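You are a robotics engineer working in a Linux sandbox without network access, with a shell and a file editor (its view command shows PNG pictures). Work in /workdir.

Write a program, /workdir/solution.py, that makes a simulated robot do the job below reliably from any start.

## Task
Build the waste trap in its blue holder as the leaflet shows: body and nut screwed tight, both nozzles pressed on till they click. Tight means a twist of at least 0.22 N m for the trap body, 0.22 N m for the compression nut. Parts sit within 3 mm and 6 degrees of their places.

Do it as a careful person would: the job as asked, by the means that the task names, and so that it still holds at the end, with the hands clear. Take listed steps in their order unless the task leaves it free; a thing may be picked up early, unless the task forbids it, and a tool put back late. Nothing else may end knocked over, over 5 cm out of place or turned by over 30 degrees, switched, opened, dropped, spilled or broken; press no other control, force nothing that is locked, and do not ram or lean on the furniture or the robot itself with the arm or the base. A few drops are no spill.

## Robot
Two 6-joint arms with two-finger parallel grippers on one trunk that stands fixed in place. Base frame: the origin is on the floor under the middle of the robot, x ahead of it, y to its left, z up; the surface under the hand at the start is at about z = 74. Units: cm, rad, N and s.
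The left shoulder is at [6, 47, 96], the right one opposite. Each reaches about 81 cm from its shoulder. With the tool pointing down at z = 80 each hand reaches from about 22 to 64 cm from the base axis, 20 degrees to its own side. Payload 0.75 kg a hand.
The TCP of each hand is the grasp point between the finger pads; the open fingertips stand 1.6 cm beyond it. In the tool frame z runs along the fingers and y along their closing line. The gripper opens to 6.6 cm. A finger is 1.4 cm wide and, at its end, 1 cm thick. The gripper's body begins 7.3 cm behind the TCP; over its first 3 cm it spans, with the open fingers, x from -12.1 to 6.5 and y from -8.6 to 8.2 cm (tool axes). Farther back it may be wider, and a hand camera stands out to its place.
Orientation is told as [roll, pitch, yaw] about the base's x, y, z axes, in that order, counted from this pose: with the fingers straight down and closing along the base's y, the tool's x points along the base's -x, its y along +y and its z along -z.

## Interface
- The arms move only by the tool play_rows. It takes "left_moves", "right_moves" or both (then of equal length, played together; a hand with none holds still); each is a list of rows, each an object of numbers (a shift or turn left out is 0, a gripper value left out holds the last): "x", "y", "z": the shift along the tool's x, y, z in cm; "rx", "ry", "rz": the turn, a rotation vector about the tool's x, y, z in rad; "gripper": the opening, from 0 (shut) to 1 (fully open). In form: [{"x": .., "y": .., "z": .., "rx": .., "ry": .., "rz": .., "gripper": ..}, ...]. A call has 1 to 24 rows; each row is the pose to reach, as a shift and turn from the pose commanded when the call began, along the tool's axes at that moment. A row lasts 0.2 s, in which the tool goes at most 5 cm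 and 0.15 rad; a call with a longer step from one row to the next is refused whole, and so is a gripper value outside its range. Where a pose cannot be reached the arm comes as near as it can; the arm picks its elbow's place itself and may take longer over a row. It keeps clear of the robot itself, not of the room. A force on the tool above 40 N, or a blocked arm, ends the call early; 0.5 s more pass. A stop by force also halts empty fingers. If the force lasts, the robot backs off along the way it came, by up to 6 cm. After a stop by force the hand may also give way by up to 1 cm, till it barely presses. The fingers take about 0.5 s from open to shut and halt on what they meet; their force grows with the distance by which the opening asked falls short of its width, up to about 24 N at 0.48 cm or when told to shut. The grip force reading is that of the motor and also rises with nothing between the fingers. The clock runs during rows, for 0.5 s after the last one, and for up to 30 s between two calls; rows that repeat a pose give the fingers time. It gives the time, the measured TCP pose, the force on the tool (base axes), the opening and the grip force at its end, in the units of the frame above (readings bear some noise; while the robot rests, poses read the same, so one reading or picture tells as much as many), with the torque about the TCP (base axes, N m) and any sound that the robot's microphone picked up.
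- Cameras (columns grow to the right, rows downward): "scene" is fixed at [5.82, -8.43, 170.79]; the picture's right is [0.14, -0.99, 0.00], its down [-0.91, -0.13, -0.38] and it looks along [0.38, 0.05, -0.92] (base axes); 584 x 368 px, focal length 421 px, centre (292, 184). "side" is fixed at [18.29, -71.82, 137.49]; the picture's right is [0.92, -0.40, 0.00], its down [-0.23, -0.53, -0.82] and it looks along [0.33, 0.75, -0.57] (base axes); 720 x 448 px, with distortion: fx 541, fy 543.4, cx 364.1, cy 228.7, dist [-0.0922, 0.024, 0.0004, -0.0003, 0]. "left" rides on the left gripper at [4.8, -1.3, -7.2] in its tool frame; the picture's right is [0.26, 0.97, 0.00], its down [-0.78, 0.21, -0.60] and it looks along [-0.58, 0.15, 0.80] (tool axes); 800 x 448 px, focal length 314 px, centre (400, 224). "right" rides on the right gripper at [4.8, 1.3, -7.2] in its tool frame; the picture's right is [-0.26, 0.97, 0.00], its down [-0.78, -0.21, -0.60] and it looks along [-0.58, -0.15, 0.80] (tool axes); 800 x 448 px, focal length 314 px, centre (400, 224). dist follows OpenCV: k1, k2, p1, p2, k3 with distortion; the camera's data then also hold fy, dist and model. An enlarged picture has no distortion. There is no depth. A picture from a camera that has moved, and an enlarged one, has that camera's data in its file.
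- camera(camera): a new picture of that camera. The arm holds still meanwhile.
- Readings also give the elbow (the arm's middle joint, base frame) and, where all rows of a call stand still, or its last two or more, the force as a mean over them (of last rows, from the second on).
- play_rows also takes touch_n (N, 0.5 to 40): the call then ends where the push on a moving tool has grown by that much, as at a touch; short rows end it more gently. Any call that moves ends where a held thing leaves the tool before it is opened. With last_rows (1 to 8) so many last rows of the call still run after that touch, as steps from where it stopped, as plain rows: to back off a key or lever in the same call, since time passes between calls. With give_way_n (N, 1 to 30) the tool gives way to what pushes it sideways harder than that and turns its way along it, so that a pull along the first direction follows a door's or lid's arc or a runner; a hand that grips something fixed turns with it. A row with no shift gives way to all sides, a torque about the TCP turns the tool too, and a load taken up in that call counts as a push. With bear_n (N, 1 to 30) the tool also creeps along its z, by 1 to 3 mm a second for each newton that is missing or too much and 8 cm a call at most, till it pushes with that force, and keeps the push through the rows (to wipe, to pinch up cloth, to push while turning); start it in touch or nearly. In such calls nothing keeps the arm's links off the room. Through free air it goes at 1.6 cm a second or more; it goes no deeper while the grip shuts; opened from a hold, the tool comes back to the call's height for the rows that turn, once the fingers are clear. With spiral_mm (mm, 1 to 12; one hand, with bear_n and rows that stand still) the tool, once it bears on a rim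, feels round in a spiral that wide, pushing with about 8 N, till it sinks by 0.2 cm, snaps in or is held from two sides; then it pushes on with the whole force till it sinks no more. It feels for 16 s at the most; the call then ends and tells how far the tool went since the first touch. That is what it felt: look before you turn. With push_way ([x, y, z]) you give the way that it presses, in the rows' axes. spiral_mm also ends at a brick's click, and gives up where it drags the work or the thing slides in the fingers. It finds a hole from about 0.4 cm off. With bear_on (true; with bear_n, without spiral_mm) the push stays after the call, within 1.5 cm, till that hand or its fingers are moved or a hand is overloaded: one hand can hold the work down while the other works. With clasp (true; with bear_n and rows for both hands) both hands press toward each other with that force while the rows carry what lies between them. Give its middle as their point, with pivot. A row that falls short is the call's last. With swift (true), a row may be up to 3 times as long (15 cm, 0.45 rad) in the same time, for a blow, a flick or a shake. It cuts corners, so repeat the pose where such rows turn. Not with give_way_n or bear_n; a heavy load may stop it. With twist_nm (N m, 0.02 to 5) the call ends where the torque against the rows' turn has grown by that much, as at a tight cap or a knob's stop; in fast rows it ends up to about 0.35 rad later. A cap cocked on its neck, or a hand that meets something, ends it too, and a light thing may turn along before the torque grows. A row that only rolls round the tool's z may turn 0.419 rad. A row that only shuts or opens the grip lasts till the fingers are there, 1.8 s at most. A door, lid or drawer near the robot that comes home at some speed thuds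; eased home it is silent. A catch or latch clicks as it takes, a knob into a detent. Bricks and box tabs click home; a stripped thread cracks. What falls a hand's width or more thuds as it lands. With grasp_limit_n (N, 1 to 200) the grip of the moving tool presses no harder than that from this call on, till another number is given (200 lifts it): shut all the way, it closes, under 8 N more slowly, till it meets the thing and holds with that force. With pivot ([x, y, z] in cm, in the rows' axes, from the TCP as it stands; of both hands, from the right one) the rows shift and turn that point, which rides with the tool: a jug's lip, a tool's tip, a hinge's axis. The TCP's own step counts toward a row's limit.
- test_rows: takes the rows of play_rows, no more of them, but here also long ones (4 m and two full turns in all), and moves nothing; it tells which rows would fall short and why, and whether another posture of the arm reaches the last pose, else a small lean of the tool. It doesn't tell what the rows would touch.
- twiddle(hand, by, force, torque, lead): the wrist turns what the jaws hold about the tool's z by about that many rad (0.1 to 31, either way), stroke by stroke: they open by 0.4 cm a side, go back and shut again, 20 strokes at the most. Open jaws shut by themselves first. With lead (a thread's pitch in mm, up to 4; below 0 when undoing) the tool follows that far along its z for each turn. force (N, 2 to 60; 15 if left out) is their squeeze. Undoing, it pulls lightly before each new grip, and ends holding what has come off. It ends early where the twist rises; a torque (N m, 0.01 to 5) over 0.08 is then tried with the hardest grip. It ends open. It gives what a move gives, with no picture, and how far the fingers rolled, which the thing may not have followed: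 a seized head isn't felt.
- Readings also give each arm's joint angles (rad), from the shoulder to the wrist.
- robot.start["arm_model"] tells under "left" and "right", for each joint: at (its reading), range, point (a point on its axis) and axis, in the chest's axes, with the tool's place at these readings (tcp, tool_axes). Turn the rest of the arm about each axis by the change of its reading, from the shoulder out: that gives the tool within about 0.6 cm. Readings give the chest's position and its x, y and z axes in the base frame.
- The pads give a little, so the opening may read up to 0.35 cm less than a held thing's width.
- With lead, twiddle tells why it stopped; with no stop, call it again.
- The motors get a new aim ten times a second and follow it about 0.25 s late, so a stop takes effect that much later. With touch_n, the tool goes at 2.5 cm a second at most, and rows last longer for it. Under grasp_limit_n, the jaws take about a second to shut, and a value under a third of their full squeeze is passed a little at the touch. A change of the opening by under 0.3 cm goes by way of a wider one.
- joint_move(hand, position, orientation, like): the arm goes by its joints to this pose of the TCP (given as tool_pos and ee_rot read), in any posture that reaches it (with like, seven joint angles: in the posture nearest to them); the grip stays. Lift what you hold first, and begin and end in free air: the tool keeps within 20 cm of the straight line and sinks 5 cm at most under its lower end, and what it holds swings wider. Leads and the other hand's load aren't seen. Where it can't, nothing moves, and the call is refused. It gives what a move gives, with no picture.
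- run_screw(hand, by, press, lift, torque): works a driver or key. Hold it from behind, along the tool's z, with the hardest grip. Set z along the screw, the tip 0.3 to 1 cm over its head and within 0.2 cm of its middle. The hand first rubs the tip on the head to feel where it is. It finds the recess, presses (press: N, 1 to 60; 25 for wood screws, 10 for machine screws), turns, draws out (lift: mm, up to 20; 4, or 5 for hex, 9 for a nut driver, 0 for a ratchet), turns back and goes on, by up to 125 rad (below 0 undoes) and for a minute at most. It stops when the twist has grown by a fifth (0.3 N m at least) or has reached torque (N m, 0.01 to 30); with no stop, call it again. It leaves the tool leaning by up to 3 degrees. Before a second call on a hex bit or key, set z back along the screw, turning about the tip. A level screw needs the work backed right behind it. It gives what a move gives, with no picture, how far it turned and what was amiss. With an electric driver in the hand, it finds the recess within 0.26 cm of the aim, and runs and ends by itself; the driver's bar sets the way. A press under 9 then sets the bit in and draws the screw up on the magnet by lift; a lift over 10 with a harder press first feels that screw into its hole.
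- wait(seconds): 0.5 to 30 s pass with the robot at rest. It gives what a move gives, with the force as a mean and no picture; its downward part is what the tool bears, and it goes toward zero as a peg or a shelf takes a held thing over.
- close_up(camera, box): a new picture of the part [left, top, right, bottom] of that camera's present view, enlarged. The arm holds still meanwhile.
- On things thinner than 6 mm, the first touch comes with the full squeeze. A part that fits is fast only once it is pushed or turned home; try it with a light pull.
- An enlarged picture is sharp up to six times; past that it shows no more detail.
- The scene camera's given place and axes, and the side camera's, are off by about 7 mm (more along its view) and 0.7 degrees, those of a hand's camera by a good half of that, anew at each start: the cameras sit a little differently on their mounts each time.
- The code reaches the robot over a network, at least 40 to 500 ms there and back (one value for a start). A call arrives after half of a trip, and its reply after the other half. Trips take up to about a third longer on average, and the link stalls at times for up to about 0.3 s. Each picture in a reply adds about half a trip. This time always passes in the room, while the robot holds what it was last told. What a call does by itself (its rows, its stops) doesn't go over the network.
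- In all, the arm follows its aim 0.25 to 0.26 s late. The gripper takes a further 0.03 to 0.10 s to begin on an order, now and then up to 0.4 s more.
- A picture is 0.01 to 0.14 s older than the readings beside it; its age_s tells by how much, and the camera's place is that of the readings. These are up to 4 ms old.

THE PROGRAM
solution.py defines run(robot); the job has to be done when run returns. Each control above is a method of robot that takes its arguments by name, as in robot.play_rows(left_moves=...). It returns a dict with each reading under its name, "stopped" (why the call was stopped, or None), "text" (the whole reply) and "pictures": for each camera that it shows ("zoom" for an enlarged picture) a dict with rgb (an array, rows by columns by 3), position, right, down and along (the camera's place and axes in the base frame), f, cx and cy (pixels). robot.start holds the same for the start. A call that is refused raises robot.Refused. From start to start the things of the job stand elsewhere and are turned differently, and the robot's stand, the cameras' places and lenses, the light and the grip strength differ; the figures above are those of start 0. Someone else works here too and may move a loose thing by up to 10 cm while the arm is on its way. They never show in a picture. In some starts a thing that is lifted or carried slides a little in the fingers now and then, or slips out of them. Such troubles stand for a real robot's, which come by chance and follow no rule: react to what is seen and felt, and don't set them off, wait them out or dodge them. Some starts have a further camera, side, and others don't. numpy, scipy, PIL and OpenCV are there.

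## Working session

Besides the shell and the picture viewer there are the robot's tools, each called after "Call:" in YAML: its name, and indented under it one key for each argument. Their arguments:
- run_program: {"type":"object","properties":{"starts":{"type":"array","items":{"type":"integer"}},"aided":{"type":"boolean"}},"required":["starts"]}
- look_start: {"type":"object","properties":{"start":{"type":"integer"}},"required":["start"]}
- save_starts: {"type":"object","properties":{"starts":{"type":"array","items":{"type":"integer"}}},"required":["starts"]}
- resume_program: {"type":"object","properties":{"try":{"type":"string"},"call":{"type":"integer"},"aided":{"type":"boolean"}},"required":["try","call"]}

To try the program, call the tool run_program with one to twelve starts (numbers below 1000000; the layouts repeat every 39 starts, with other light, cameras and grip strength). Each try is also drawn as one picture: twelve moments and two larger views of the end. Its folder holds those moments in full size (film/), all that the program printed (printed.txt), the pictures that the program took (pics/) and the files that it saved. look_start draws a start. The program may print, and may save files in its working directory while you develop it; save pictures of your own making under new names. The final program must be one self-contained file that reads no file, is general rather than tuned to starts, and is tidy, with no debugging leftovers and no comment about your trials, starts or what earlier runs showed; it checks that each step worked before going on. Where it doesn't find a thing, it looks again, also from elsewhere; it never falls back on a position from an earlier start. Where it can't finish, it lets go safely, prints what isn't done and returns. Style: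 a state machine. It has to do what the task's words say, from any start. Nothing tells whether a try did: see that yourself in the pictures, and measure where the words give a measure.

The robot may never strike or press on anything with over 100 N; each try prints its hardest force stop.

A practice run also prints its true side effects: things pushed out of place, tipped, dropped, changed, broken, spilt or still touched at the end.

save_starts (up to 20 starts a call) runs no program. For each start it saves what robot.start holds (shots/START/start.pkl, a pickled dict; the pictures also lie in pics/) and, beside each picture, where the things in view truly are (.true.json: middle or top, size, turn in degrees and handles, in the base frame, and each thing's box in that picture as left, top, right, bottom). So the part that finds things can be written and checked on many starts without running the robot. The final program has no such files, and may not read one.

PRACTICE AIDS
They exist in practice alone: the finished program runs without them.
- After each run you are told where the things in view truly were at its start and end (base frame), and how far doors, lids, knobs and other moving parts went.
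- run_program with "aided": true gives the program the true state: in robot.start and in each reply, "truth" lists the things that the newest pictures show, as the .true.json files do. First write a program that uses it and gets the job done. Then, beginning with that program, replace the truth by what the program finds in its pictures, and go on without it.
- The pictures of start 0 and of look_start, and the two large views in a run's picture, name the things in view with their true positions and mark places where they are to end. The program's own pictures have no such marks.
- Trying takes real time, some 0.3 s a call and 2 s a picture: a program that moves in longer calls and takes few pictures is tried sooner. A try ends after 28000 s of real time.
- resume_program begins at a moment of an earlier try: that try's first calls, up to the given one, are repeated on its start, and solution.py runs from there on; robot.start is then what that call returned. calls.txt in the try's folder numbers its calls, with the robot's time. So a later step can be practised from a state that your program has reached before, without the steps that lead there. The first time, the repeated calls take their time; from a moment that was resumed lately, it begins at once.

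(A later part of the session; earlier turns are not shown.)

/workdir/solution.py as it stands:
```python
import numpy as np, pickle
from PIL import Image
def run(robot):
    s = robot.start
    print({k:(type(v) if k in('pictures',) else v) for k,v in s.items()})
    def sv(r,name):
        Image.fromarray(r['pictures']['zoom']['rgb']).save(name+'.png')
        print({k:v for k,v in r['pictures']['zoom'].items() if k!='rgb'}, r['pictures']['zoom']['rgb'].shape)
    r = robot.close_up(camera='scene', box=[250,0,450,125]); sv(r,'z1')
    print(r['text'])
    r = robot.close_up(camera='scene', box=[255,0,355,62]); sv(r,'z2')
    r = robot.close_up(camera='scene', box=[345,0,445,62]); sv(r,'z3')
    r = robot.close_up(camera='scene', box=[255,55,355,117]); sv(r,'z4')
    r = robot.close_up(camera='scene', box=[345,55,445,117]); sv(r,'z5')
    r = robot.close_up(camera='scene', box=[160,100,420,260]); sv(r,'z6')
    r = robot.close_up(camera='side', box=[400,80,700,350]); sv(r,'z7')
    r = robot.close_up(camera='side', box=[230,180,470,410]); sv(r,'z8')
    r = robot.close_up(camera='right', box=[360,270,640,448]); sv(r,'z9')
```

View /workdir/runs/001_start0/z1.png

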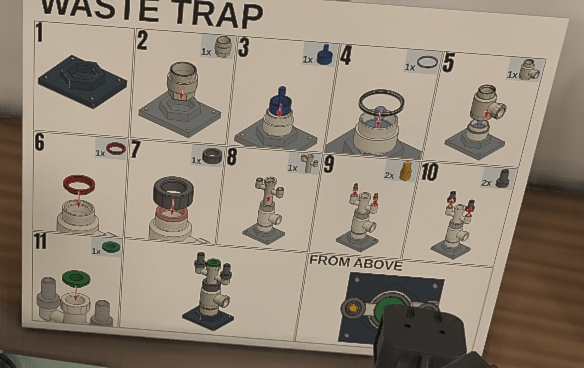

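View /workdir/runs/001_start0/z2.png

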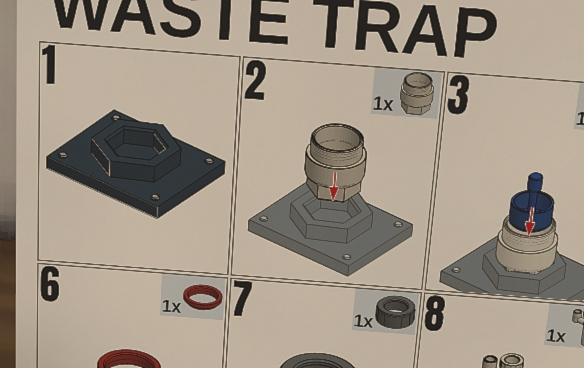

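View /workdir/runs/001_start0/z3.png

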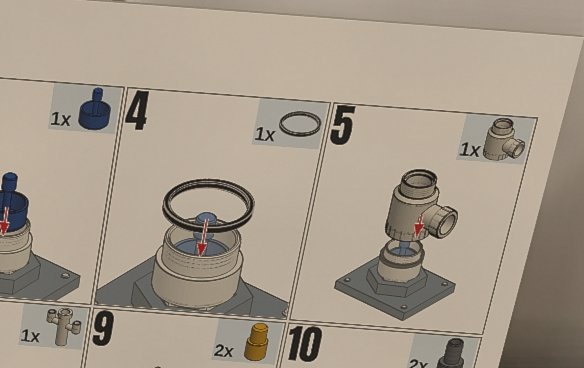

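View /workdir/runs/001_start0/z4.png

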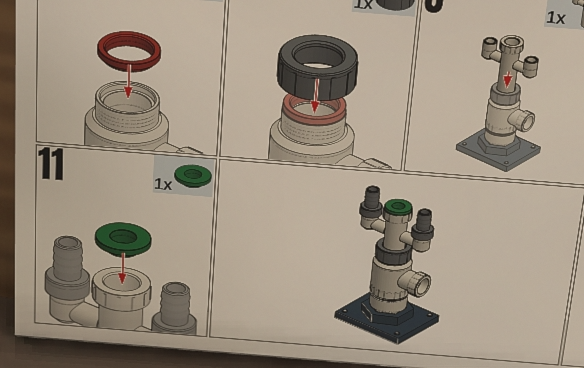

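View /workdir/runs/001_start0/z6.png

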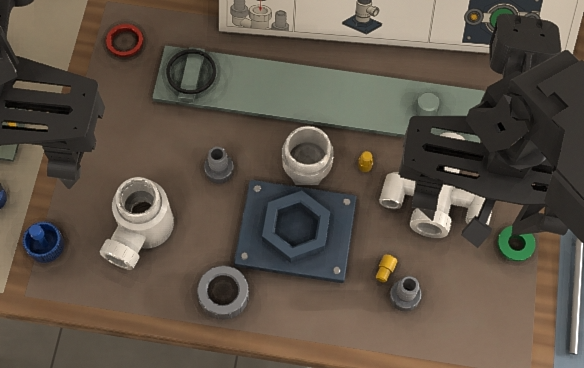

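View /workdir/runs/001_start0/z8.png

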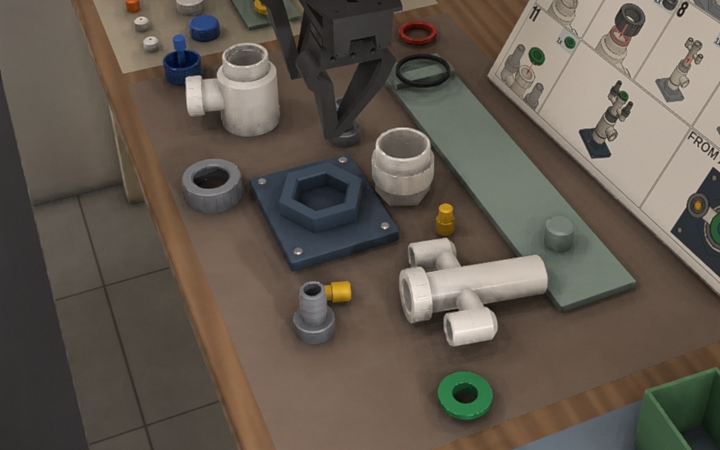

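View /workdir/runs/001_start0/z9.png

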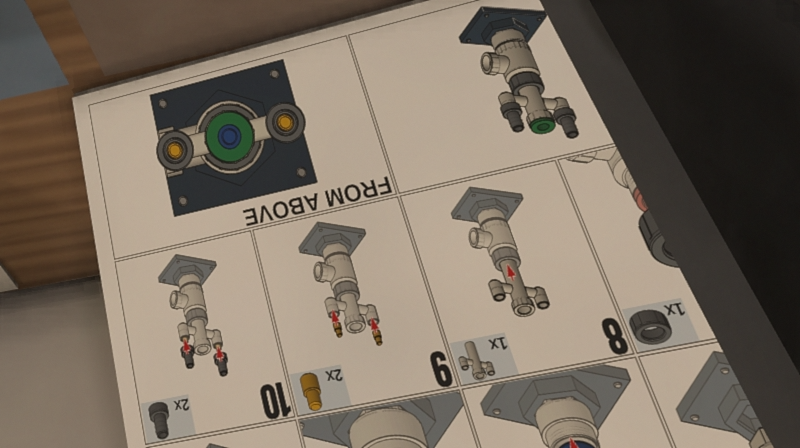

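```bash
cd /workdir; cat > /tmp/a.py <<'EOF'
import pickle, json, numpy as np, glob
from PIL import Image
ims=[]
for s in range(12):
    d=pickle.load(open(f'shots/{s}/start.pkl','rb'))
    print('==',s,list(d['pictures']), d['left_tool_pos'], d['right_tool_pos'], d['chest position'], d['pictures']['scene']['position'], d['pictures']['scene']['f'], d['pictures']['scene']['rgb'].shape,d['pictures']['left']['f'])
    T={}
    for f in glob.glob(f'shots/{s}/pics/*.true.json'):
        for t in json.load(open(f))['things']:
            T[(t['name'],tuple(t['centre']))]=t
    for k in sorted(T):
        t=T[k]
        print('   ',t['name'],t['centre'],t['size'],t['yaw'],t['tilt'],t['foot_top_z'], {k:v for k,v in t.items() if k not in ('name','centre','size','yaw','tilt','foot_top_z','box')})
    ims.append(d['pictures']['scene']['rgb'])
rows=[np.hstack(ims[i*3:i*3+3]) for i in range(4)]
Image.fromarray(np.vstack(rows)).save('/tmp/all.png')
EOF
python3 /tmp/a.py
```

```text
== 0 ['scene', 'right', 'left', 'side'] [31.64, 15.69, 107.91] [36.63, -19.97, 99.34] [-0.01, -0.0, 96.0] [  5.82  -8.43 170.79] 420.6 (368, 584, 3) 314.5
    check valve [38.7, -14.2, 74.8] [1.6, 1.6, 2.8] -107.0 90 [73.7, 75.9] {}
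    check valve [50.7, -10.4, 75.4] [1.6, 1.6, 2.8] 53.0 0 [74.0, 76.8] {}
    cloth rail [39.9, -42.7, 74.7] [16.8, 1.8, 14.4] -90.0 88 [73.5, 75.8] {}
    compression nut [33.2, 2.5, 75.1] [5.3, 5.3, 2.2] -124.0 0 [74.0, 76.2] {}
    cone washer [62.0, 19.9, 74.4] [4.3, 4.3, 0.9] 166.0 0 [74.0, 74.9] {}
    crumb catcher [35.6, 22.6, 76.5] [4.0, 4.0, 5.0] 2.0 0 [74.0, 79.0] {}
    hose nozzle [36.1, -16.6, 76.2] [3.2, 3.2, 4.4] 133.0 0 [74.0, 78.4] {}
    hose nozzle [47.5, 5.7, 76.2] [3.2, 3.2, 4.4] 93.0 0 [74.0, 78.4] {}
    hub nut [40.0, 30.0, 74.9] [3.3, 3.3, 1.8] -90.0 0 [74.0, 75.8] {}
    inlet pipe [49.1, -19.0, 75.9] [12.1, 4.2, 11.5] 82.0 87 [72.7, 79.1] {}
    inlet washer [43.8, -27.9, 74.6] [4.0, 4.0, 1.2] -88.0 0 [74.0, 75.2] {}
    large seal [58.5, 11.0, 75.8] [5.8, 5.8, 0.5] -90.0 0 [75.6, 76.1] {}
    parts board [58.5, -4.0, 75.5] [38.0, 7.2, 3.0] -90.0 0 [74.0, 77.0] {}
    trap body [38.4, 12.8, 77.9] [8.9, 5.8, 7.8] 165.0 0 [74.0, 81.8] {}
    trap bottom [49.5, -4.0, 76.8] [5.6, 5.6, 5.6] -172.0 0 [74.0, 79.6] {}
    white jet [33.7, 29.4, 74.6] [1.6, 1.6, 1.3] -90.0 0 [74.0, 75.3] {}
== 1 ['scene', 'right', 'left', 'side'] [36.46, 20.36, 103.87] [31.44, -16.09, 104.64] [-0.01, 0.0, 96.0] [ 23.87   6.96 172.99] 358.8 (368, 584, 3) 314.5
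    bearing washer [43.0, 35.8, 75.7] [3.4, 3.4, 0.6] -90.0 0 [75.4, 76.0] {}
    check valve [45.0, -9.6, 75.4] [1.6, 1.6, 2.8] -78.0 0 [74.0, 76.8] {}
    check valve [62.0, -19.5, 75.4] [1.6, 1.6, 2.8] -99.0 0 [74.0, 76.8] {}
    compression nut [36.7, -17.3, 75.1] [5.3, 5.3, 2.2] 74.0 0 [74.0, 76.2] {}
    cone washer [57.6, 7.1, 75.1] [4.3, 4.3, 0.9] -74.0 22 [73.6, 76.5] {}
    crumb catcher [35.5, 13.6, 76.5] [4.0, 4.0, 5.0] 151.0 0 [74.0, 79.0] {}
    hose nozzle [32.2, -24.6, 76.2] [3.2, 3.2, 4.4] -152.0 0 [74.0, 78.4] {}
    hose nozzle [55.1, -20.7, 76.2] [3.2, 3.2, 4.4] 85.0 0 [74.0, 78.4] {}
    hub nut [35.0, 35.0, 74.9] [3.3, 3.3, 1.8] -90.0 0 [74.0, 75.8] {}
    inlet pipe [56.3, -8.3, 80.5] [12.1, 4.2, 11.5] 102.0 0 [74.8, 86.3] {}
    inlet washer [42.4, 14.9, 74.6] [4.0, 4.0, 1.2] -69.0 0 [74.0, 75.2] {}
    large seal [53.8, 20.0, 75.8] [5.8, 5.8, 0.5] -92.0 0 [75.6, 76.1] {}
    pump cover [35.0, 41.3, 74.8] [3.2, 3.2, 1.6] -90.0 0 [74.0, 75.6] {}
    trap body [28.6, 4.0, 77.9] [8.9, 5.8, 7.8] 42.0 0 [74.0, 81.8] {}
    trap bottom [33.1, 22.4, 76.8] [5.6, 5.6, 5.6] 54.0 0 [74.0, 79.6] {}
    white jet [28.7, 34.4, 74.6] [1.6, 1.6, 1.3] -90.0 0 [74.0, 75.3] {}
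== 2 ['scene', 'right', 'left', 'side'] [34.8, 5.55, 100.35] [40.25, -29.78, 103.03] [-0.0, -0.01, 95.98] [  5.99 -11.62 169.97] 434.6 (368, 584, 3) 314.5
    bearing washer [48.0, 25.8, 75.7] [3.4, 3.4, 0.6] -90.0 0 [75.4, 76.0] {}
    check valve [33.1, -0.5, 75.4] [1.6, 1.6, 2.8] 132.0 0 [74.0, 76.8] {}
    check valve [33.3, -8.1, 75.4] [1.6, 1.6, 2.8] 124.0 0 [74.0, 76.8] {}
    cloth rail [39.9, -47.7, 74.7] [16.8, 1.8, 14.4] -90.0 88 [73.5, 75.8] {}
    compression nut [53.4, -34.1, 75.1] [5.3, 5.3, 2.2] 16.0 0 [74.0, 76.2] {}
    cone washer [50.8, -5.8, 74.4] [4.3, 4.3, 0.9] 82.0 0 [74.0, 74.9] {}
    crumb catcher [44.2, 15.7, 76.5] [4.0, 4.0, 5.0] -27.0 0 [74.0, 79.0] {}
    hose nozzle [35.2, 4.9, 76.2] [3.2, 3.2, 4.4] -33.0 0 [74.0, 78.4] {}
    hose nozzle [40.4, -33.4, 76.2] [3.2, 3.2, 4.4] 91.0 0 [74.0, 78.4] {}
    hub nut [40.0, 25.0, 74.9] [3.3, 3.3, 1.8] -90.0 0 [74.0, 75.8] {}
    inlet pipe [48.1, -16.1, 79.7] [12.1, 4.2, 11.5] 170.0 0 [74.0, 85.5] {}
    inlet washer [36.2, -22.1, 74.6] [4.0, 4.0, 1.2] 16.0 0 [74.0, 75.2] {}
    large seal [58.5, 6.0, 75.8] [5.8, 5.8, 0.5] -90.0 0 [75.6, 76.1] {}
    trap body [46.0, 6.8, 77.9] [8.9, 5.8, 7.8] -19.0 0 [74.0, 81.8] {}
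    trap bottom [34.1, 14.0, 76.8] [5.6, 5.6, 5.6] 10.0 0 [74.0, 79.6] {}
    white jet [33.7, 24.4, 74.6] [1.6, 1.6, 1.3] -90.0 0 [74.0, 75.3] {}
== 3 ['scene', 'right', 'left', 'side'] [34.23, 8.29, 104.19] [38.19, -33.87, 107.71] [-0.01, -0.03, 96.0] [ 23.84  -8.18 174.07] 387.6 (368, 584, 3) 314.5
    bearing washer [48.0, 25.8, 75.7] [3.4, 3.4, 0.6] -90.0 0 [75.4, 76.0] {}
    check valve [49.7, -9.4, 75.4] [1.6, 1.6, 2.8] 55.0 0 [74.0, 76.8] {}
    check valve [52.5, 4.0, 75.4] [1.6, 1.6, 2.8] -174.0 0 [74.0, 76.8] {}
    compression nut [34.1, -23.3, 75.1] [5.3, 5.3, 2.2] -146.0 0 [74.0, 76.2] {}
    cone washer [65.0, -11.6, 74.4] [4.3, 4.3, 0.9] -104.0 0 [74.0, 74.9] {}
    crumb catcher [46.5, 5.5, 76.5] [4.0, 4.0, 5.0] 73.0 0 [74.0, 79.0] {}
    hose nozzle [43.2, -22.4, 76.2] [3.2, 3.2, 4.4] -22.0 0 [74.0, 78.4] {}
    hose nozzle [46.6, -31.0, 76.2] [3.2, 3.2, 4.4] 16.0 0 [74.0, 78.4] {}
    hub nut [40.0, 25.0, 74.9] [3.3, 3.3, 1.8] -90.0 0 [74.0, 75.8] {}
    inlet pipe [60.2, -27.2, 80.5] [12.1, 4.2, 11.5] 32.0 0 [74.8, 86.3] {}
    inlet washer [33.7, 3.8, 74.6] [4.0, 4.0, 1.2] 84.0 0 [74.0, 75.2] {}
    large seal [58.5, 6.0, 75.8] [5.8, 5.8, 0.5] -90.0 0 [75.6, 76.1] {}
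    trap body [35.6, 12.1, 77.9] [8.9, 5.8, 7.8] -160.0 0 [74.0, 81.8] {}
    trap bottom [33.7, -4.9, 76.8] [5.6, 5.6, 5.6] -118.0 0 [74.0, 79.6] {}
    white jet [33.7, 24.4, 74.6] [1.6, 1.6, 1.3] -90.0 0 [74.0, 75.3] {}
    white jet [33.7, 29.1, 74.6] [1.6, 1.6, 1.3] -90.0 0 [74.0, 75.3] {}
== 4 ['scene', 'right', 'left', 'side'] [31.38, 16.32, 105.68] [27.56, -8.45, 106.2] [0.02, -0.01, 96.0] [ 39.67  -3.57 208.35] 470.9 (368, 584, 3) 314.5
    bearing washer [43.0, 35.8, 75.7] [3.4, 3.4, 0.6] -90.0 0 [75.4, 76.0] {}
    check valve [33.6, -16.6, 75.4] [1.6, 1.6, 2.8] -157.0 0 [74.0, 76.8] {}
    check valve [39.4, -7.9, 75.4] [1.6, 1.6, 2.8] 115.0 0 [74.0, 76.8] {}
    compression nut [44.7, 7.6, 75.1] [5.3, 5.3, 2.2] -54.0 0 [74.0, 76.2] {}
    cone washer [56.5, 2.6, 75.2] [4.3, 4.3, 0.9] -55.0 0 [74.8, 75.7] {}
    crumb catcher [31.7, -9.1, 76.5] [4.0, 4.0, 5.0] 65.0 0 [74.0, 79.0] {}
    hose nozzle [28.1, 9.7, 76.2] [3.2, 3.2, 4.4] -40.0 0 [74.0, 78.4] {}
    hose nozzle [30.8, -24.0, 76.2] [3.2, 3.2, 4.4] -4.0 0 [74.0, 78.4] {}
    hub nut [35.0, 35.0, 74.9] [3.3, 3.3, 1.8] -90.0 0 [74.0, 75.8] {}
    inlet pipe [56.3, -13.3, 80.5] [12.1, 4.2, 11.5] -70.0 0 [74.8, 86.3] {}
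    inlet washer [50.2, 27.8, 74.6] [4.0, 4.0, 1.2] 133.0 0 [74.0, 75.2] {}
    large seal [53.5, 16.0, 75.8] [5.8, 5.8, 0.5] -90.0 0 [75.6, 76.1] {}
    trap body [40.3, 21.3, 77.9] [8.9, 5.8, 7.8] -133.0 0 [74.0, 81.8] {}
    trap bottom [28.7, 22.4, 76.8] [5.6, 5.6, 5.6] -89.0 0 [74.0, 79.6] {}
    white jet [28.7, 34.4, 74.6] [1.6, 1.6, 1.3] -90.0 0 [74.0, 75.3] {}
    white jet [28.7, 39.1, 74.6] [1.6, 1.6, 1.3] -90.0 0 [74.0, 75.3] {}
== 5 ['scene', 'right', 'left', 'side'] [33.26, 11.76, 102.44] [33.57, -24.91, 107.59] [-0.01, -0.0, 96.01] [ 17.35 -16.14 171.43] 343.0 (368, 584, 3) 314.5
    check valve [30.9, -22.3, 75.4] [1.6, 1.6, 2.8] 28.0 0 [74.0, 76.8] {}
    check valve [44.7, -6.5, 75.4] [1.6, 1.6, 2.8] -83.0 0 [74.0, 76.8] {}
    cloth rail [34.9, -37.7, 74.7] [16.8, 1.8, 14.4] -90.0 88 [73.5, 75.8] {}
    compression nut [33.0, -15.4, 75.1] [5.3, 5.3, 2.2] 43.0 0 [74.0, 76.2] {}
    cone washer [59.8, -7.7, 74.4] [4.3, 4.3, 0.9] -97.0 0 [74.0, 74.9] {}
    crumb catcher [45.0, 4.1, 76.5] [4.0, 4.0, 5.0] 100.0 0 [74.0, 79.0] {}
    hose nozzle [27.7, -4.5, 76.2] [3.2, 3.2, 4.4] 23.0 0 [74.0, 78.4] {}
    hose nozzle [54.2, -25.2, 76.2] [3.2, 3.2, 4.4] 160.0 0 [74.0, 78.4] {}
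    hub nut [35.0, 35.0, 74.9] [3.3, 3.3, 1.8] -90.0 0 [74.0, 75.8] {}
    inlet pipe [52.9, -14.1, 80.5] [12.1, 4.2, 11.5] -90.0 0 [74.8, 86.3] {}
    inlet washer [41.7, -17.5, 74.6] [4.0, 4.0, 1.2] -83.0 0 [74.0, 75.2] {}
    large seal [52.8, 13.4, 75.8] [5.8, 5.8, 0.5] -90.0 0 [75.6, 76.1] {}
    parts board [52.8, -1.6, 75.5] [38.0, 7.2, 3.0] -90.0 0 [74.0, 77.0] {}
    trap body [45.2, 25.4, 77.9] [8.9, 5.8, 7.8] -129.0 0 [74.0, 81.8] {}
    trap bottom [37.9, 14.0, 76.8] [5.6, 5.6, 5.6] -82.0 0 [74.0, 79.6] {}
    white jet [28.7, 34.4, 74.6] [1.6, 1.6, 1.3] -90.0 0 [74.0, 75.3] {}
== 6 ['scene', 'right', 'left', 'side'] [37.41, 18.56, 99.6] [32.8, -12.99, 105.22] [-0.0, 0.01, 95.99] [ 27.6   11.4  173.54] 454.1 (368, 584, 3) 314.5
    bearing washer [48.0, 40.8, 75.7] [3.4, 3.4, 0.6] -90.0 0 [75.4, 76.0] {}
    check valve [39.1, -6.1, 75.4] [1.6, 1.6, 2.8] -152.0 0 [74.0, 76.8] {}
    check valve [56.5, -16.2, 75.4] [1.6, 1.6, 2.8] -9.0 0 [74.0, 76.8] {}
    compression nut [47.8, -9.2, 75.1] [5.3, 5.3, 2.2] -149.0 0 [74.0, 76.2] {}
    cone washer [63.3, 15.9, 75.0] [4.3, 4.3, 0.9] -104.0 19 [73.7, 76.2] {}
    crumb catcher [55.5, 31.4, 76.5] [4.0, 4.0, 5.0] 87.0 0 [74.0, 79.0] {}
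    hose nozzle [31.5, 7.3, 76.2] [3.2, 3.2, 4.4] 176.0 0 [74.0, 78.4] {}
    hose nozzle [40.5, -17.0, 76.2] [3.2, 3.2, 4.4] -161.0 0 [74.0, 78.4] {}
    hub nut [40.0, 40.0, 74.9] [3.3, 3.3, 1.8] -90.0 0 [74.0, 75.8] {}
    inlet pipe [60.6, -1.9, 80.5] [12.1, 4.2, 11.5] -146.0 0 [74.8, 86.3] {}
    inlet washer [45.7, 18.4, 74.6] [4.0, 4.0, 1.2] -102.0 0 [74.0, 75.2] {}
    large seal [59.2, 23.3, 75.8] [5.8, 5.8, 0.5] -93.0 0 [75.6, 76.1] {}
    parts board [58.5, 8.3, 75.5] [38.0, 7.2, 3.0] -93.0 0 [74.0, 77.0] {}
    trap body [35.9, 19.9, 77.9] [8.9, 5.8, 7.8] 22.0 0 [74.0, 81.8] {}
    trap bottom [33.0, -7.6, 76.8] [5.6, 5.6, 5.6] -95.0 0 [74.0, 79.6] {}
    white jet [33.7, 39.4, 74.6] [1.6, 1.6, 1.3] -90.0 0 [74.0, 75.3] {}
== 7 ['scene', 'right', 'left', 'side'] [42.32, 30.52, 105.32] [28.37, -5.2, 107.15] [0.01, 0.0, 95.99] [ 20.34 -29.36 200.8 ] 505.5 (368, 584, 3) 314.5
    bearing washer [53.0, 45.8, 75.7] [3.4, 3.4, 0.6] -90.0 0 [75.4, 76.0] {}
    check valve [36.0, -15.1, 75.4] [1.6, 1.6, 2.8] -123.0 0 [74.0, 76.8] {}
    check valve [41.5, -15.4, 75.4] [1.6, 1.6, 2.8] -3.0 0 [74.0, 76.8] {}
    compression nut [41.3, -3.0, 75.1] [5.3, 5.3, 2.2] 15.0 0 [74.0, 76.2] {}
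    cone washer [61.9, 16.9, 75.2] [4.3, 4.3, 0.9] 36.0 0 [74.8, 75.7] {}
    crumb catcher [50.8, 35.2, 76.5] [4.0, 4.0, 5.0] -143.0 0 [74.0, 79.0] {}
    hose nozzle [35.4, 17.9, 76.2] [3.2, 3.2, 4.4] -129.0 0 [74.0, 78.4] {}
    hose nozzle [52.7, -13.9, 76.2] [3.2, 3.2, 4.4] 159.0 0 [74.0, 78.4] {}
    hub nut [45.0, 45.0, 74.9] [3.3, 3.3, 1.8] -90.0 0 [74.0, 75.8] {}
    inlet pipe [58.2, -6.3, 79.7] [12.1, 4.2, 11.5] -176.0 0 [74.0, 85.5] {}
    inlet washer [54.4, 1.2, 74.6] [4.0, 4.0, 1.2] -172.0 0 [74.0, 75.2] {}
    large seal [63.7, 32.2, 75.8] [5.8, 5.8, 0.5] -86.0 0 [75.6, 76.1] {}
    trap body [53.8, 22.4, 77.9] [8.9, 5.8, 7.8] -99.0 0 [74.0, 81.8] {}
    trap bottom [42.5, 33.9, 76.8] [5.6, 5.6, 5.6] -157.0 0 [74.0, 79.6] {}
    white jet [38.7, 44.4, 74.6] [1.6, 1.6, 1.3] -90.0 0 [74.0, 75.3] {}
    white jet [38.7, 49.1, 74.6] [1.6, 1.6, 1.3] -90.0 0 [74.0, 75.3] {}
== 8 ['scene', 'right', 'left', 'side'] [37.16, 18.97, 98.69] [32.45, -13.84, 103.69] [-0.01, 0.01, 96.04] [ 28.45   3.8  172.07] 340.8 (368, 584, 3) 314.5
    bearing washer [48.0, 30.8, 75.7] [3.4, 3.4, 0.6] -90.0 0 [75.4, 76.0] {}
    check valve [33.7, -0.8, 75.4] [1.6, 1.6, 2.8] -140.0 0 [74.0, 76.8] {}
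    check valve [34.2, -15.3, 75.4] [1.6, 1.6, 2.8] 84.0 0 [74.0, 76.8] {}
    compression nut [35.1, 7.3, 75.1] [5.3, 5.3, 2.2] -92.0 0 [74.0, 76.2] {}
    cone washer [49.5, 2.5, 74.4] [4.3, 4.3, 0.9] -41.0 0 [74.0, 74.9] {}
    crumb catcher [33.2, 23.4, 76.5] [4.0, 4.0, 5.0] 121.0 0 [74.0, 79.0] {}
    hose nozzle [31.7, -10.2, 76.2] [3.2, 3.2, 4.4] -103.0 0 [74.0, 78.4] {}
    hose nozzle [45.0, -29.4, 76.2] [3.2, 3.2, 4.4] 143.0 0 [74.0, 78.4] {}
    hub nut [40.0, 30.0, 74.9] [3.3, 3.3, 1.8] -90.0 0 [74.0, 75.8] {}
    inlet pipe [58.5, -10.2, 80.5] [12.1, 4.2, 11.5] -106.0 0 [74.8, 86.3] {}
    inlet washer [46.0, -16.5, 74.6] [4.0, 4.0, 1.2] 78.0 0 [74.0, 75.2] {}
    large seal [59.1, 10.0, 75.8] [5.8, 5.8, 0.5] -91.0 0 [75.6, 76.1] {}
    trap body [43.9, 21.2, 77.9] [8.9, 5.8, 7.8] -113.0 0 [74.0, 81.8] {}
    trap bottom [48.0, 10.8, 76.8] [5.6, 5.6, 5.6] -110.0 0 [74.0, 79.6] {}
    white jet [33.7, 29.4, 74.6] [1.6, 1.6, 1.3] -90.0 0 [74.0, 75.3] {}
    white jet [33.7, 34.1, 74.6] [1.6, 1.6, 1.3] -90.0 0 [74.0, 75.3] {}
== 9 ['scene', 'right', 'left', 'side'] [37.72, 17.77, 97.89] [34.29, -8.05, 100.79] [0.02, -0.01, 96.0] [ 66.02  -8.34 205.88] 505.5 (368, 584, 3) 314.5
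    bearing washer [48.0, 40.8, 75.7] [3.4, 3.4, 0.6] -90.0 0 [75.4, 76.0] {}
    check valve [33.3, -11.9, 75.4] [1.6, 1.6, 2.8] 131.0 0 [74.0, 76.8] {}
    check valve [38.5, -13.4, 75.4] [1.6, 1.6, 2.8] -99.0 0 [74.0, 76.8] {}
    compression nut [32.3, 9.3, 75.1] [5.3, 5.3, 2.2] 178.0 0 [74.0, 76.2] {}
    cone washer [42.5, -6.2, 74.4] [4.3, 4.3, 0.9] 16.0 0 [74.0, 74.9] {}
    crumb catcher [49.0, 34.2, 76.5] [4.0, 4.0, 5.0] 162.0 0 [74.0, 79.0] {}
    hose nozzle [33.9, -3.8, 76.2] [3.2, 3.2, 4.4] 112.0 0 [74.0, 78.4] {}
    hose nozzle [65.4, 15.3, 76.2] [3.2, 3.2, 4.4] -171.0 0 [74.0, 78.4] {}
    hub nut [40.0, 40.0, 74.9] [3.3, 3.3, 1.8] -90.0 0 [74.0, 75.8] {}
    inlet pipe [55.1, -11.0, 80.5] [12.1, 4.2, 11.5] -161.0 0 [74.8, 86.3] {}
    inlet washer [52.9, 4.3, 75.0] [4.0, 4.0, 1.2] -33.0 24 [73.3, 76.7] {}
    large seal [56.7, 21.6, 75.8] [5.8, 5.8, 0.5] -87.0 0 [75.6, 76.1] {}
    parts board [57.4, 6.7, 75.5] [38.0, 7.2, 3.0] -87.0 0 [74.0, 77.0] {}
    trap body [45.8, 23.9, 77.9] [8.9, 5.8, 7.8] -72.0 0 [74.0, 81.8] {}
    trap bottom [36.2, 21.3, 76.8] [5.6, 5.6, 5.6] -161.0 0 [74.0, 79.6] {}
    white jet [33.7, 39.4, 74.6] [1.6, 1.6, 1.3] -90.0 0 [74.0, 75.3] {}
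== 10 ['scene', 'right', 'left', 'side'] [35.87, 21.32, 105.17] [27.57, -8.46, 107.83] [0.02, 0.01, 96.0] [ 29.4  -23.45 170.76] 401.3 (368, 584, 3) 314.5
    bearing washer [48.0, 40.8, 75.7] [3.4, 3.4, 0.6] -90.0 0 [75.4, 76.0] {}
    check valve [33.8, -17.9, 75.4] [1.6, 1.6, 2.8] -66.0 0 [74.0, 76.8] {}
    check valve [49.8, 5.6, 75.4] [1.6, 1.6, 2.8] -70.0 0 [74.0, 76.8] {}
    compression nut [31.9, -3.7, 75.1] [5.3, 5.3, 2.2] 124.0 0 [74.0, 76.2] {}
    cone washer [60.8, 11.8, 75.2] [4.3, 4.3, 0.9] 59.0 0 [74.8, 75.7] {}
    crumb catcher [31.9, 18.4, 76.5] [4.0, 4.0, 5.0] 143.0 0 [74.0, 79.0] {}
    hose nozzle [40.1, -18.8, 76.2] [3.2, 3.2, 4.4] 68.0 0 [74.0, 78.4] {}
    hose nozzle [44.0, -13.1, 76.2] [3.2, 3.2, 4.4] -165.0 0 [74.0, 78.4] {}
    hub nut [40.0, 40.0, 74.9] [3.3, 3.3, 1.8] -90.0 0 [74.0, 75.8] {}
    inlet pipe [57.5, -3.3, 80.5] [12.1, 4.2, 11.5] -32.0 0 [74.8, 86.3] {}
    inlet washer [42.2, -5.3, 74.6] [4.0, 4.0, 1.2] -147.0 0 [74.0, 75.2] {}
    large seal [58.5, 21.0, 75.8] [5.8, 5.8, 0.5] -90.0 0 [75.6, 76.1] {}
    trap body [51.9, 32.1, 77.9] [8.9, 5.8, 7.8] -97.0 0 [74.0, 81.8] {}
    trap bottom [40.6, 20.9, 76.8] [5.6, 5.6, 5.6] -101.0 0 [74.0, 79.6] {}
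    white jet [33.7, 39.4, 74.6] [1.6, 1.6, 1.3] -90.0 0 [74.0, 75.3] {}
    white jet [33.7, 44.1, 74.6] [1.6, 1.6, 1.3] -90.0 0 [74.0, 75.3] {}
== 11 ['scene', 'right', 'left', 'side'] [31.46, 16.1, 103.57] [31.75, -15.46, 102.79] [-0.01, 0.01, 96.01] [ 12.42  -3.61 174.88] 412.7 (368, 584, 3) 314.5
    bearing washer [48.0, 30.8, 75.7] [3.4, 3.4, 0.6] -90.0 0 [75.4, 76.0] {}
    check valve [33.1, -8.4, 75.4] [1.6, 1.6, 2.8] 146.0 0 [74.0, 76.8] {}
    check valve [34.5, -25.5, 75.4] [1.6, 1.6, 2.8] -169.0 0 [74.0, 76.8] {}
    compression nut [38.2, 9.8, 75.1] [5.3, 5.3, 2.2] 70.0 0 [74.0, 76.2] {}
    cone washer [49.1, 2.7, 74.4] [4.3, 4.3, 0.9] -69.0 0 [74.0, 74.9] {}
    crumb catcher [37.7, 17.3, 76.5] [4.0, 4.0, 5.0] 11.0 0 [74.0, 79.0] {}
    hose nozzle [33.2, -20.7, 76.2] [3.2, 3.2, 4.4] -95.0 0 [74.0, 78.4] {}
    hose nozzle [41.0, -21.9, 76.2] [3.2, 3.2, 4.4] -58.0 0 [74.0, 78.4] {}
    hub nut [40.0, 30.0, 74.9] [3.3, 3.3, 1.8] -90.0 0 [74.0, 75.8] {}
    inlet pipe [58.7, -28.2, 76.2] [12.1, 4.2, 11.5] 1.0 92 [72.9, 79.6] {}
    inlet washer [30.2, 5.3, 74.6] [4.0, 4.0, 1.2] 71.0 0 [74.0, 75.2] {}
    large seal [57.9, 10.4, 75.8] [5.8, 5.8, 0.5] -89.0 0 [75.6, 76.1] {}
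    trap body [47.9, 12.6, 77.9] [8.9, 5.8, 7.8] 90.0 0 [74.0, 81.8] {}
    trap bottom [55.9, 22.9, 76.8] [5.6, 5.6, 5.6] -1.0 0 [74.0, 79.6] {}
    white jet [33.7, 29.4, 74.6] [1.6, 1.6, 1.3] -90.0 0 [74.0, 75.3] {}
    white jet [33.7, 34.1, 74.6] [1.6, 1.6, 1.3] -90.0 0 [74.0, 75.3] {}
```

View /tmp/all.png

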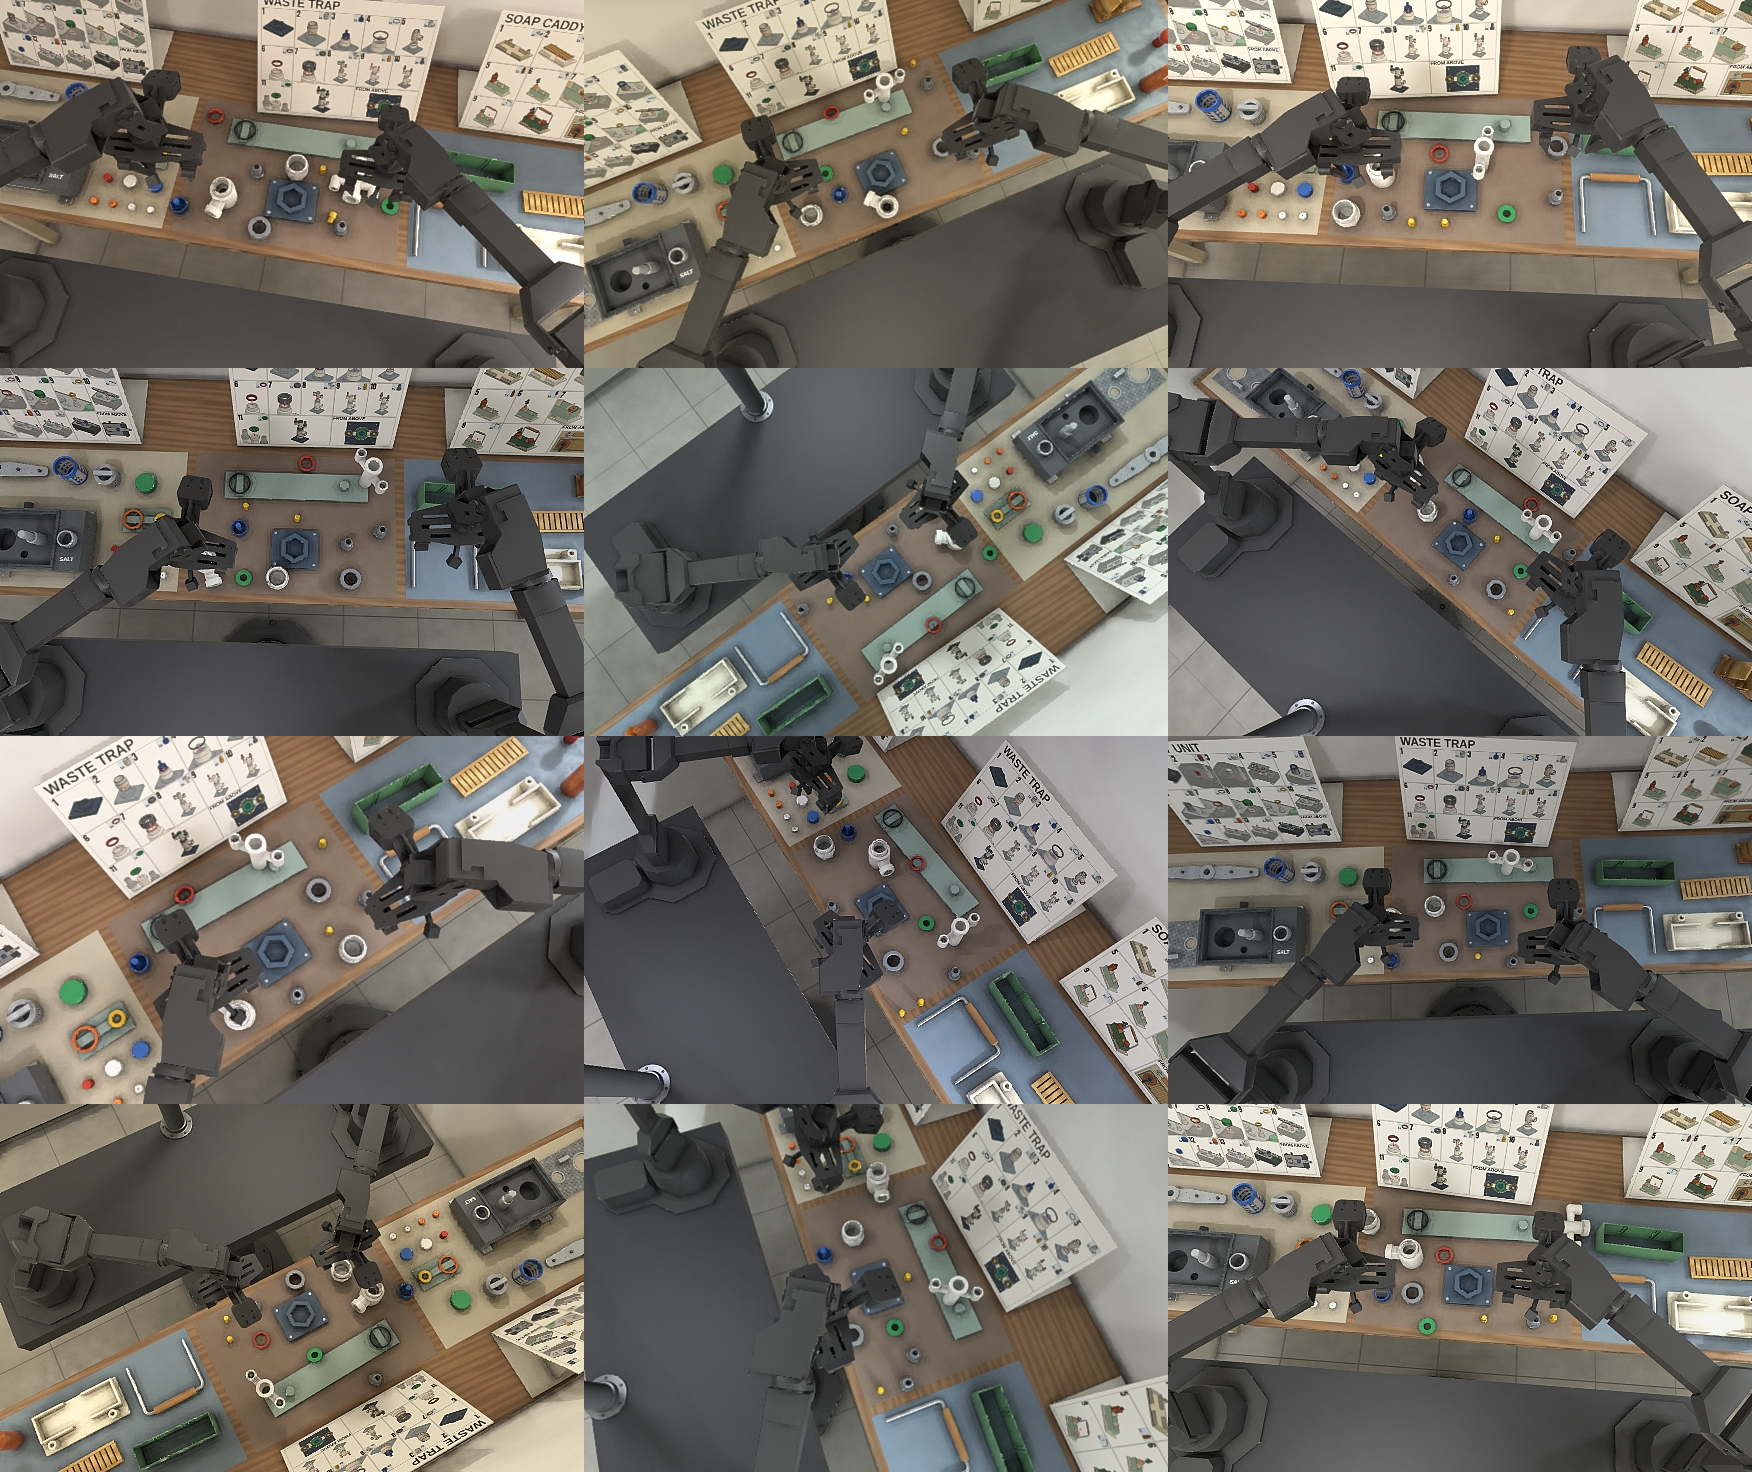

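```bash
mkdir -p /workdir/dev; cd /workdir; cat > dev/xlib.py <<'EOF'
import numpy as np, pickle, time, os, sys
from scipy.spatial.transform import Rotation as Rot
R0=np.diag([-1.,1.,-1.])
def rpy2R(r): return Rot.from_euler('xyz',r).as_matrix()@R0
def R2rpy(R): return Rot.from_matrix(R@R0.T).as_euler('xyz')
def rv(v): return Rot.from_rotvec(v).as_matrix()
def lg(R): return Rot.from_matrix(R).as_rotvec()
def ori(yaw,pitch=0,roll=0):
    # yaw: heading of tool -x ; pitch>0 : fingers point outward along heading
    return rv([0,0,yaw])@rv([0,-pitch,0])@rv([roll,0,0])@R0
class X:
    def __init__(s,robot):
        s.r=robot; s.last=robot.start; s.log=[]; s.cmd={}
        for h in('left','right'): s.cmd[h]=s.pose(h)
    def pose(s,h): return np.array(s.last[h+'_tool_pos']),rpy2R(s.last[h+'_ee_rot'])
    def call(s,name,tag='',**k):
        r=getattr(s.r,name)(**k)
        if 'left_tool_pos' in r: s.last=r
        s.log.append(dict(name=name,tag=tag,args=k,reply=r,state={k:v for k,v in s.last.items() if k not in('pictures','text')},cmd={h:(p.copy(),R.copy()) for h,(p,R) in s.cmd.items()}))
        return r
    def go(s,h,p,R=None,grip=None,step=3.,hold=1,**k):
        p0,Rr=s.cmd[h]; p=np.array(p,float); R=Rr if R is None else R
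        n=int(max(1,np.ceil(np.linalg.norm(p-p0)/step),np.ceil(np.linalg.norm(lg(Rr.T@R))/0.14)))
        w=lg(Rr.T@R)
        poses=[(p0+(p-p0)*i/n,Rr@rv(w*i/n)) for i in range(1,n+1)]+[(p,R)]*hold
        while poses:
            part,poses=poses[:24],poses[24:]
            a,A=s.cmd[h]; rows=[]
            for q,Q in part:
                d=A.T@(q-a); t=lg(A.T@Q)
                row=dict(zip(('x','y','z','rx','ry','rz'),map(float,[*d,*t])))
                if grip is not None: row['gripper']=grip
                rows.append(row)
            s.cmd[h]=part[-1]
            r=s.call('play_rows',**{h+'_moves':rows},**k)
            if r['stopped']: print('stopped',r['stopped']); break
        return r
    def rep(s,h,tag=''):
        p,R=s.pose(h); c,C=s.cmd[h]
        print(tag,h,'t',s.last['time'],'cmd',c.round(2),'err',(p-c).round(2),np.degrees(lg(R@C.T)).round(2),'F',s.last[h+'_force'],'M',s.last[h+'_moment'],'op',s.last[h+'_opening'])
    def save(s,name='log.pkl'): pickle.dump(dict(start=s.r.start,log=s.log),open(name,'wb'))
EOF
cat > dev/e1.py <<'EOF'
def run(robot):
    print(os.getcwd(), os.path.exists('/workdir/dev/xlib.py'), os.cpu_count(), [m for m in dir(robot) if not m.startswith('_')])
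    x=X(robot)
    t=time.time()
    r=x.go('left',[25,45,105],ori(0)); x.rep('left'); print(r['text'], list(r['pictures']), time.time()-t)
    r=x.go('right',[25,-45,105],ori(0)); x.rep('right')
    t=time.time()
    r=x.call('camera',camera='scene'); print(r['text'], list(r), time.time()-t)
    r=x.go('right',[44,-10,104],ori(0.2,0.35)); x.rep('right')
    r=x.go('right',[44,-10,104],ori(0.2,0.35),grip=0,hold=3); x.rep('right')
    x.call('camera',camera='right')
    r=x.go('right',[44,-10,104],ori(0.2,0.35),grip=1,hold=3); x.rep('right')
    x.call('camera',camera='right')
    for (p,yaw,pi) in [([40,-10,95],0.7,0),([40,-10,88],0.7,0),([40,-10,88],0,0),([40,-10,88],-0.8,0),([40,-10,88],1.5,0),([40,-10,88],2.3,0),([40,-10,88],0.8,0.5),([35,-15,88],0.8,0.8),([40,-10,95],0.7,0)]:
        x.go('right',p,ori(yaw,pi)); x.rep('right'); x.call('camera',camera='right')
    x.go('right',[25,-45,105],ori(0)); x.rep('right')
    for (p,yaw,pi) in [([35,8,95],-0.7,0),([35,8,88],-0.7,0),([35,8,88],0,0),([35,8,88],0.8,0),([35,8,88],-1.5,0),([35,8,88],-2.3,0),([35,8,88],-0.8,0.5),([30,15,90],-0.8,0.8),([35,8,95],-0.7,0)]:
        x.go('left',p,ori(yaw,pi)); x.rep('left'); x.call('camera',camera='left')
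    x.save()
EOF
cat dev/xlib.py dev/e1.py > solution.py
```

```text
(no output)
```

Call:
run_program:
  starts: [8]
  aided: true

```text
start 8: the program ran to its end; ended at 66 s after 45 calls; force stops 0; side effects: none; picture: runs/003_start8/film.png
truly, at the start (base frame, cm): trap bottom middle [48.0, 10.8, 76.8], turned -110.0 degrees; crumb catcher middle [33.2, 23.4, 76.5], turned 121.0 degrees; large seal middle [59.1, 10.0, 75.8], turned -91.0 degrees; cone washer middle [49.5, 2.5, 74.4], turned -41.0 degrees; inlet pipe middle [58.5, -10.2, 80.5], turned -106.0 degrees; check valve middle [34.2, -15.3, 75.4], turned 84.0 degrees; check valve middle [33.7, -0.8, 75.4], turned -140.0 degrees; inlet washer middle [46.0, -16.5, 74.6], turned 78.0 degrees; trap body middle [43.9, 21.2, 77.9], turned -113.0 degrees; compression nut middle [35.1, 7.3, 75.1], turned -92.0 degrees; hose nozzle middle [31.7, -10.2, 76.2], turned -103.0 degrees; hose nozzle middle [45.0, -29.4, 76.2], turned 143.0 degrees; hub nut middle [40.0, 30.0, 74.9], turned -90.0 degrees; white jet middle [33.7, 29.4, 74.6], turned -90.0 degrees; bearing washer middle [48.0, 30.8, 75.7], turned -90.0 degrees; white jet middle [33.7, 34.1, 74.6], turned -90.0 degrees
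truly, at the end (base frame, cm): trap bottom middle [48.0, 10.8, 76.8], turned -110.0 degrees; crumb catcher middle [33.2, 23.4, 76.5], turned 121.0 degrees; large seal middle [59.1, 10.0, 75.8], turned -91.0 degrees; cone washer middle [49.5, 2.5, 74.4], turned -41.0 degrees; inlet pipe middle [58.5, -10.2, 80.5], turned -106.0 degrees; check valve middle [34.2, -15.3, 75.4], turned 84.0 degrees; check valve middle [33.7, -0.8, 75.4], turned -140.0 degrees; inlet washer middle [46.0, -16.5, 74.6], turned 78.0 degrees; trap body middle [43.9, 21.2, 77.9], turned -113.0 degrees; compression nut middle [35.1, 7.3, 75.1], turned -92.0 degrees; hose nozzle middle [31.7, -10.2, 76.2], turned -103.0 degrees; hose nozzle middle [45.0, -29.4, 76.2], turned 143.0 degrees; white jet middle [33.7, 29.4, 74.6], turned -90.0 degrees; hub nut middle [40.0, 30.0, 74.9], turned -90.0 degrees; white jet middle [33.7, 34.1, 74.6], turned -90.0 degrees; bearing washer middle [48.0, 30.8, 75.7], turned -90.0 degrees
right t 14.1 cmd [ 44. -10. 104.] err [-0.13  0.2  -0.08] [0.32 0.3  0.08] F [-7.9, -8.3, -5.1] M [0.14, -0.22, 0.04] op 6.57
 right t 16.3 cmd [ 40. -10.  95.] err [-0.04  0.21  0.44] [ 0.37 -0.44 -0.11] F [-2.6, -2.7, 1.9] M [0.17, -0.25, -0.04] op 6.57
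 right t 18.1 cmd [ 40. -10.  88.] err [0.07 0.27 0.57] [ 0.37 -0.44 -0.11] F [1.6, 1.5, 4.9] M [-0.31, 0.13, 0.01] op 6.57
 right t 20.3 cmd [ 40. -10.  88.] err [-0.07  0.14  0.12] [0.17 0.   0.11] F [6.9, 6.6, 2.0] M [-0.22, 0.1, 0.06] op 6.57
 right t 22.7 cmd [ 40. -10.  88.] err [0.   0.06 0.08] [0.2  0.04 0.34] F [-2.8, -3.3, -0.3] M [-0.09, -0.04, 0.07] op 6.57
 right t 27.3 cmd [ 40. -10.  88.] err [0.09 0.09 0.09] [ 0.28 -0.13 -0.11] F [3.2, 4.6, 1.8] M [-0.18, 0.2, -0.02] op 6.57
 right t 29.7 cmd [ 40. -10.  88.] err [0.08 0.09 0.09] [ 0.2  -0.05 -0.29] F [-0.2, -0.8, 2.1] M [-0.06, 0.17, -0.04] op 6.57
 right t 33.5 cmd [ 40. -10.  88.] err [ 0.05 -0.04 -0.82] [-0.38  1.01  0.07] F [9.6, 10.2, -4.7] M [-0.18, 0.26, -0.03] op 6.57
 right t 35.1 cmd [ 35. -15.  88.] err [ 1.5   1.24 -0.37] [-3.4   3.74 -0.24] F [8.0, 8.6, -4.9] M [-0.19, 0.04, -0.05] op 6.57
 right t 37.7 cmd [ 40. -10.  95.] err [ 1.48  1.65 -0.51] [-3.24  3.03  0.31] F [-14.0, -14.6, -4.1] M [0.14, -0.2, 0.0] op 6.57
 right t 41.6 cmd [ 25. -45. 105.] err [2.34 2.26 1.83] [-2.18  2.81  0.05] F [8.2, 1.7, 4.1] M [0.19, -0.25, -0.04] op 6.57
 left t 45.3 cmd [35.  8. 95.] err [-0.07  0.32  0.15] [ 0.18 -0.15  0.11] F [-7.9, 11.3, -2.6] M [-0.24, -0.11, 0.03] op 6.61
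 left t 47.1 cmd [35.  8. 88.] err [0.12 0.04 0.53] [-0.17 -0.38  0.11] F [0.8, -2.2, 5.3] M [0.16, 0.19, 0.03] op 6.61
 left t 49.3 cmd [35.  8. 88.] err [0.14 0.01 0.29] [-0.   -0.52 -0.63] F [0.6, -1.6, 2.9] M [0.26, 0.11, -0.02] op 6.61
 left t 51.7 cmd [35.  8. 88.] err [0.06 0.04 0.22] [ 0.   -0.32 -0.12] F [-1.0, 1.1, 2.6] M [0.25, 0.1, -0.02] op 6.61
 left t 56.4 cmd [35.  8. 88.] err [ 0.1  -0.05  0.07] [-0.09 -0.29  0.17] F [0.7, 1.1, 0.4] M [-0.21, -0.02, 0.03] op 6.61
 left t 58.8 cmd [35.  8. 88.] err [0.09 0.07 0.07] [ 0.21 -0.19  0.11] F [-2.8, 3.0, 0.3] M [0.05, -0.1, -0.03] op 6.61
 left t 62.4 cmd [35.  8. 88.] err [ 0.12  0.04 -0.63] [ 0.93  0.27 -0.1 ] F [6.8, -8.3, -3.8] M [0.04, 0.07, 0.04] op 6.61
 left t 64.6 cmd [30. 15. 90.] err [ 0.38 -0.09 -0.28] [0.16 0.16 0.06] F [5.4, -8.3, -2.4] M [-0.04, 0.14, -0.01] op 6.61
 left t 65.8 cmd [35.  8. 95.] err [-4.77  7.21 -5.5 ] [-29.81 -32.95  -5.86] F [-0.6, -0.8, -2.2] M [0.1, -0.2, 0.13] op 6.61
```

```bash
cd /workdir; cat runs/002*/printed.txt; ls runs/002*/pics | grep png | tr '\n' ' '
```

```text
cat: 'runs/002*/printed.txt': No such file or directory
ls: cannot access 'runs/002*/pics': No such file or directory
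```

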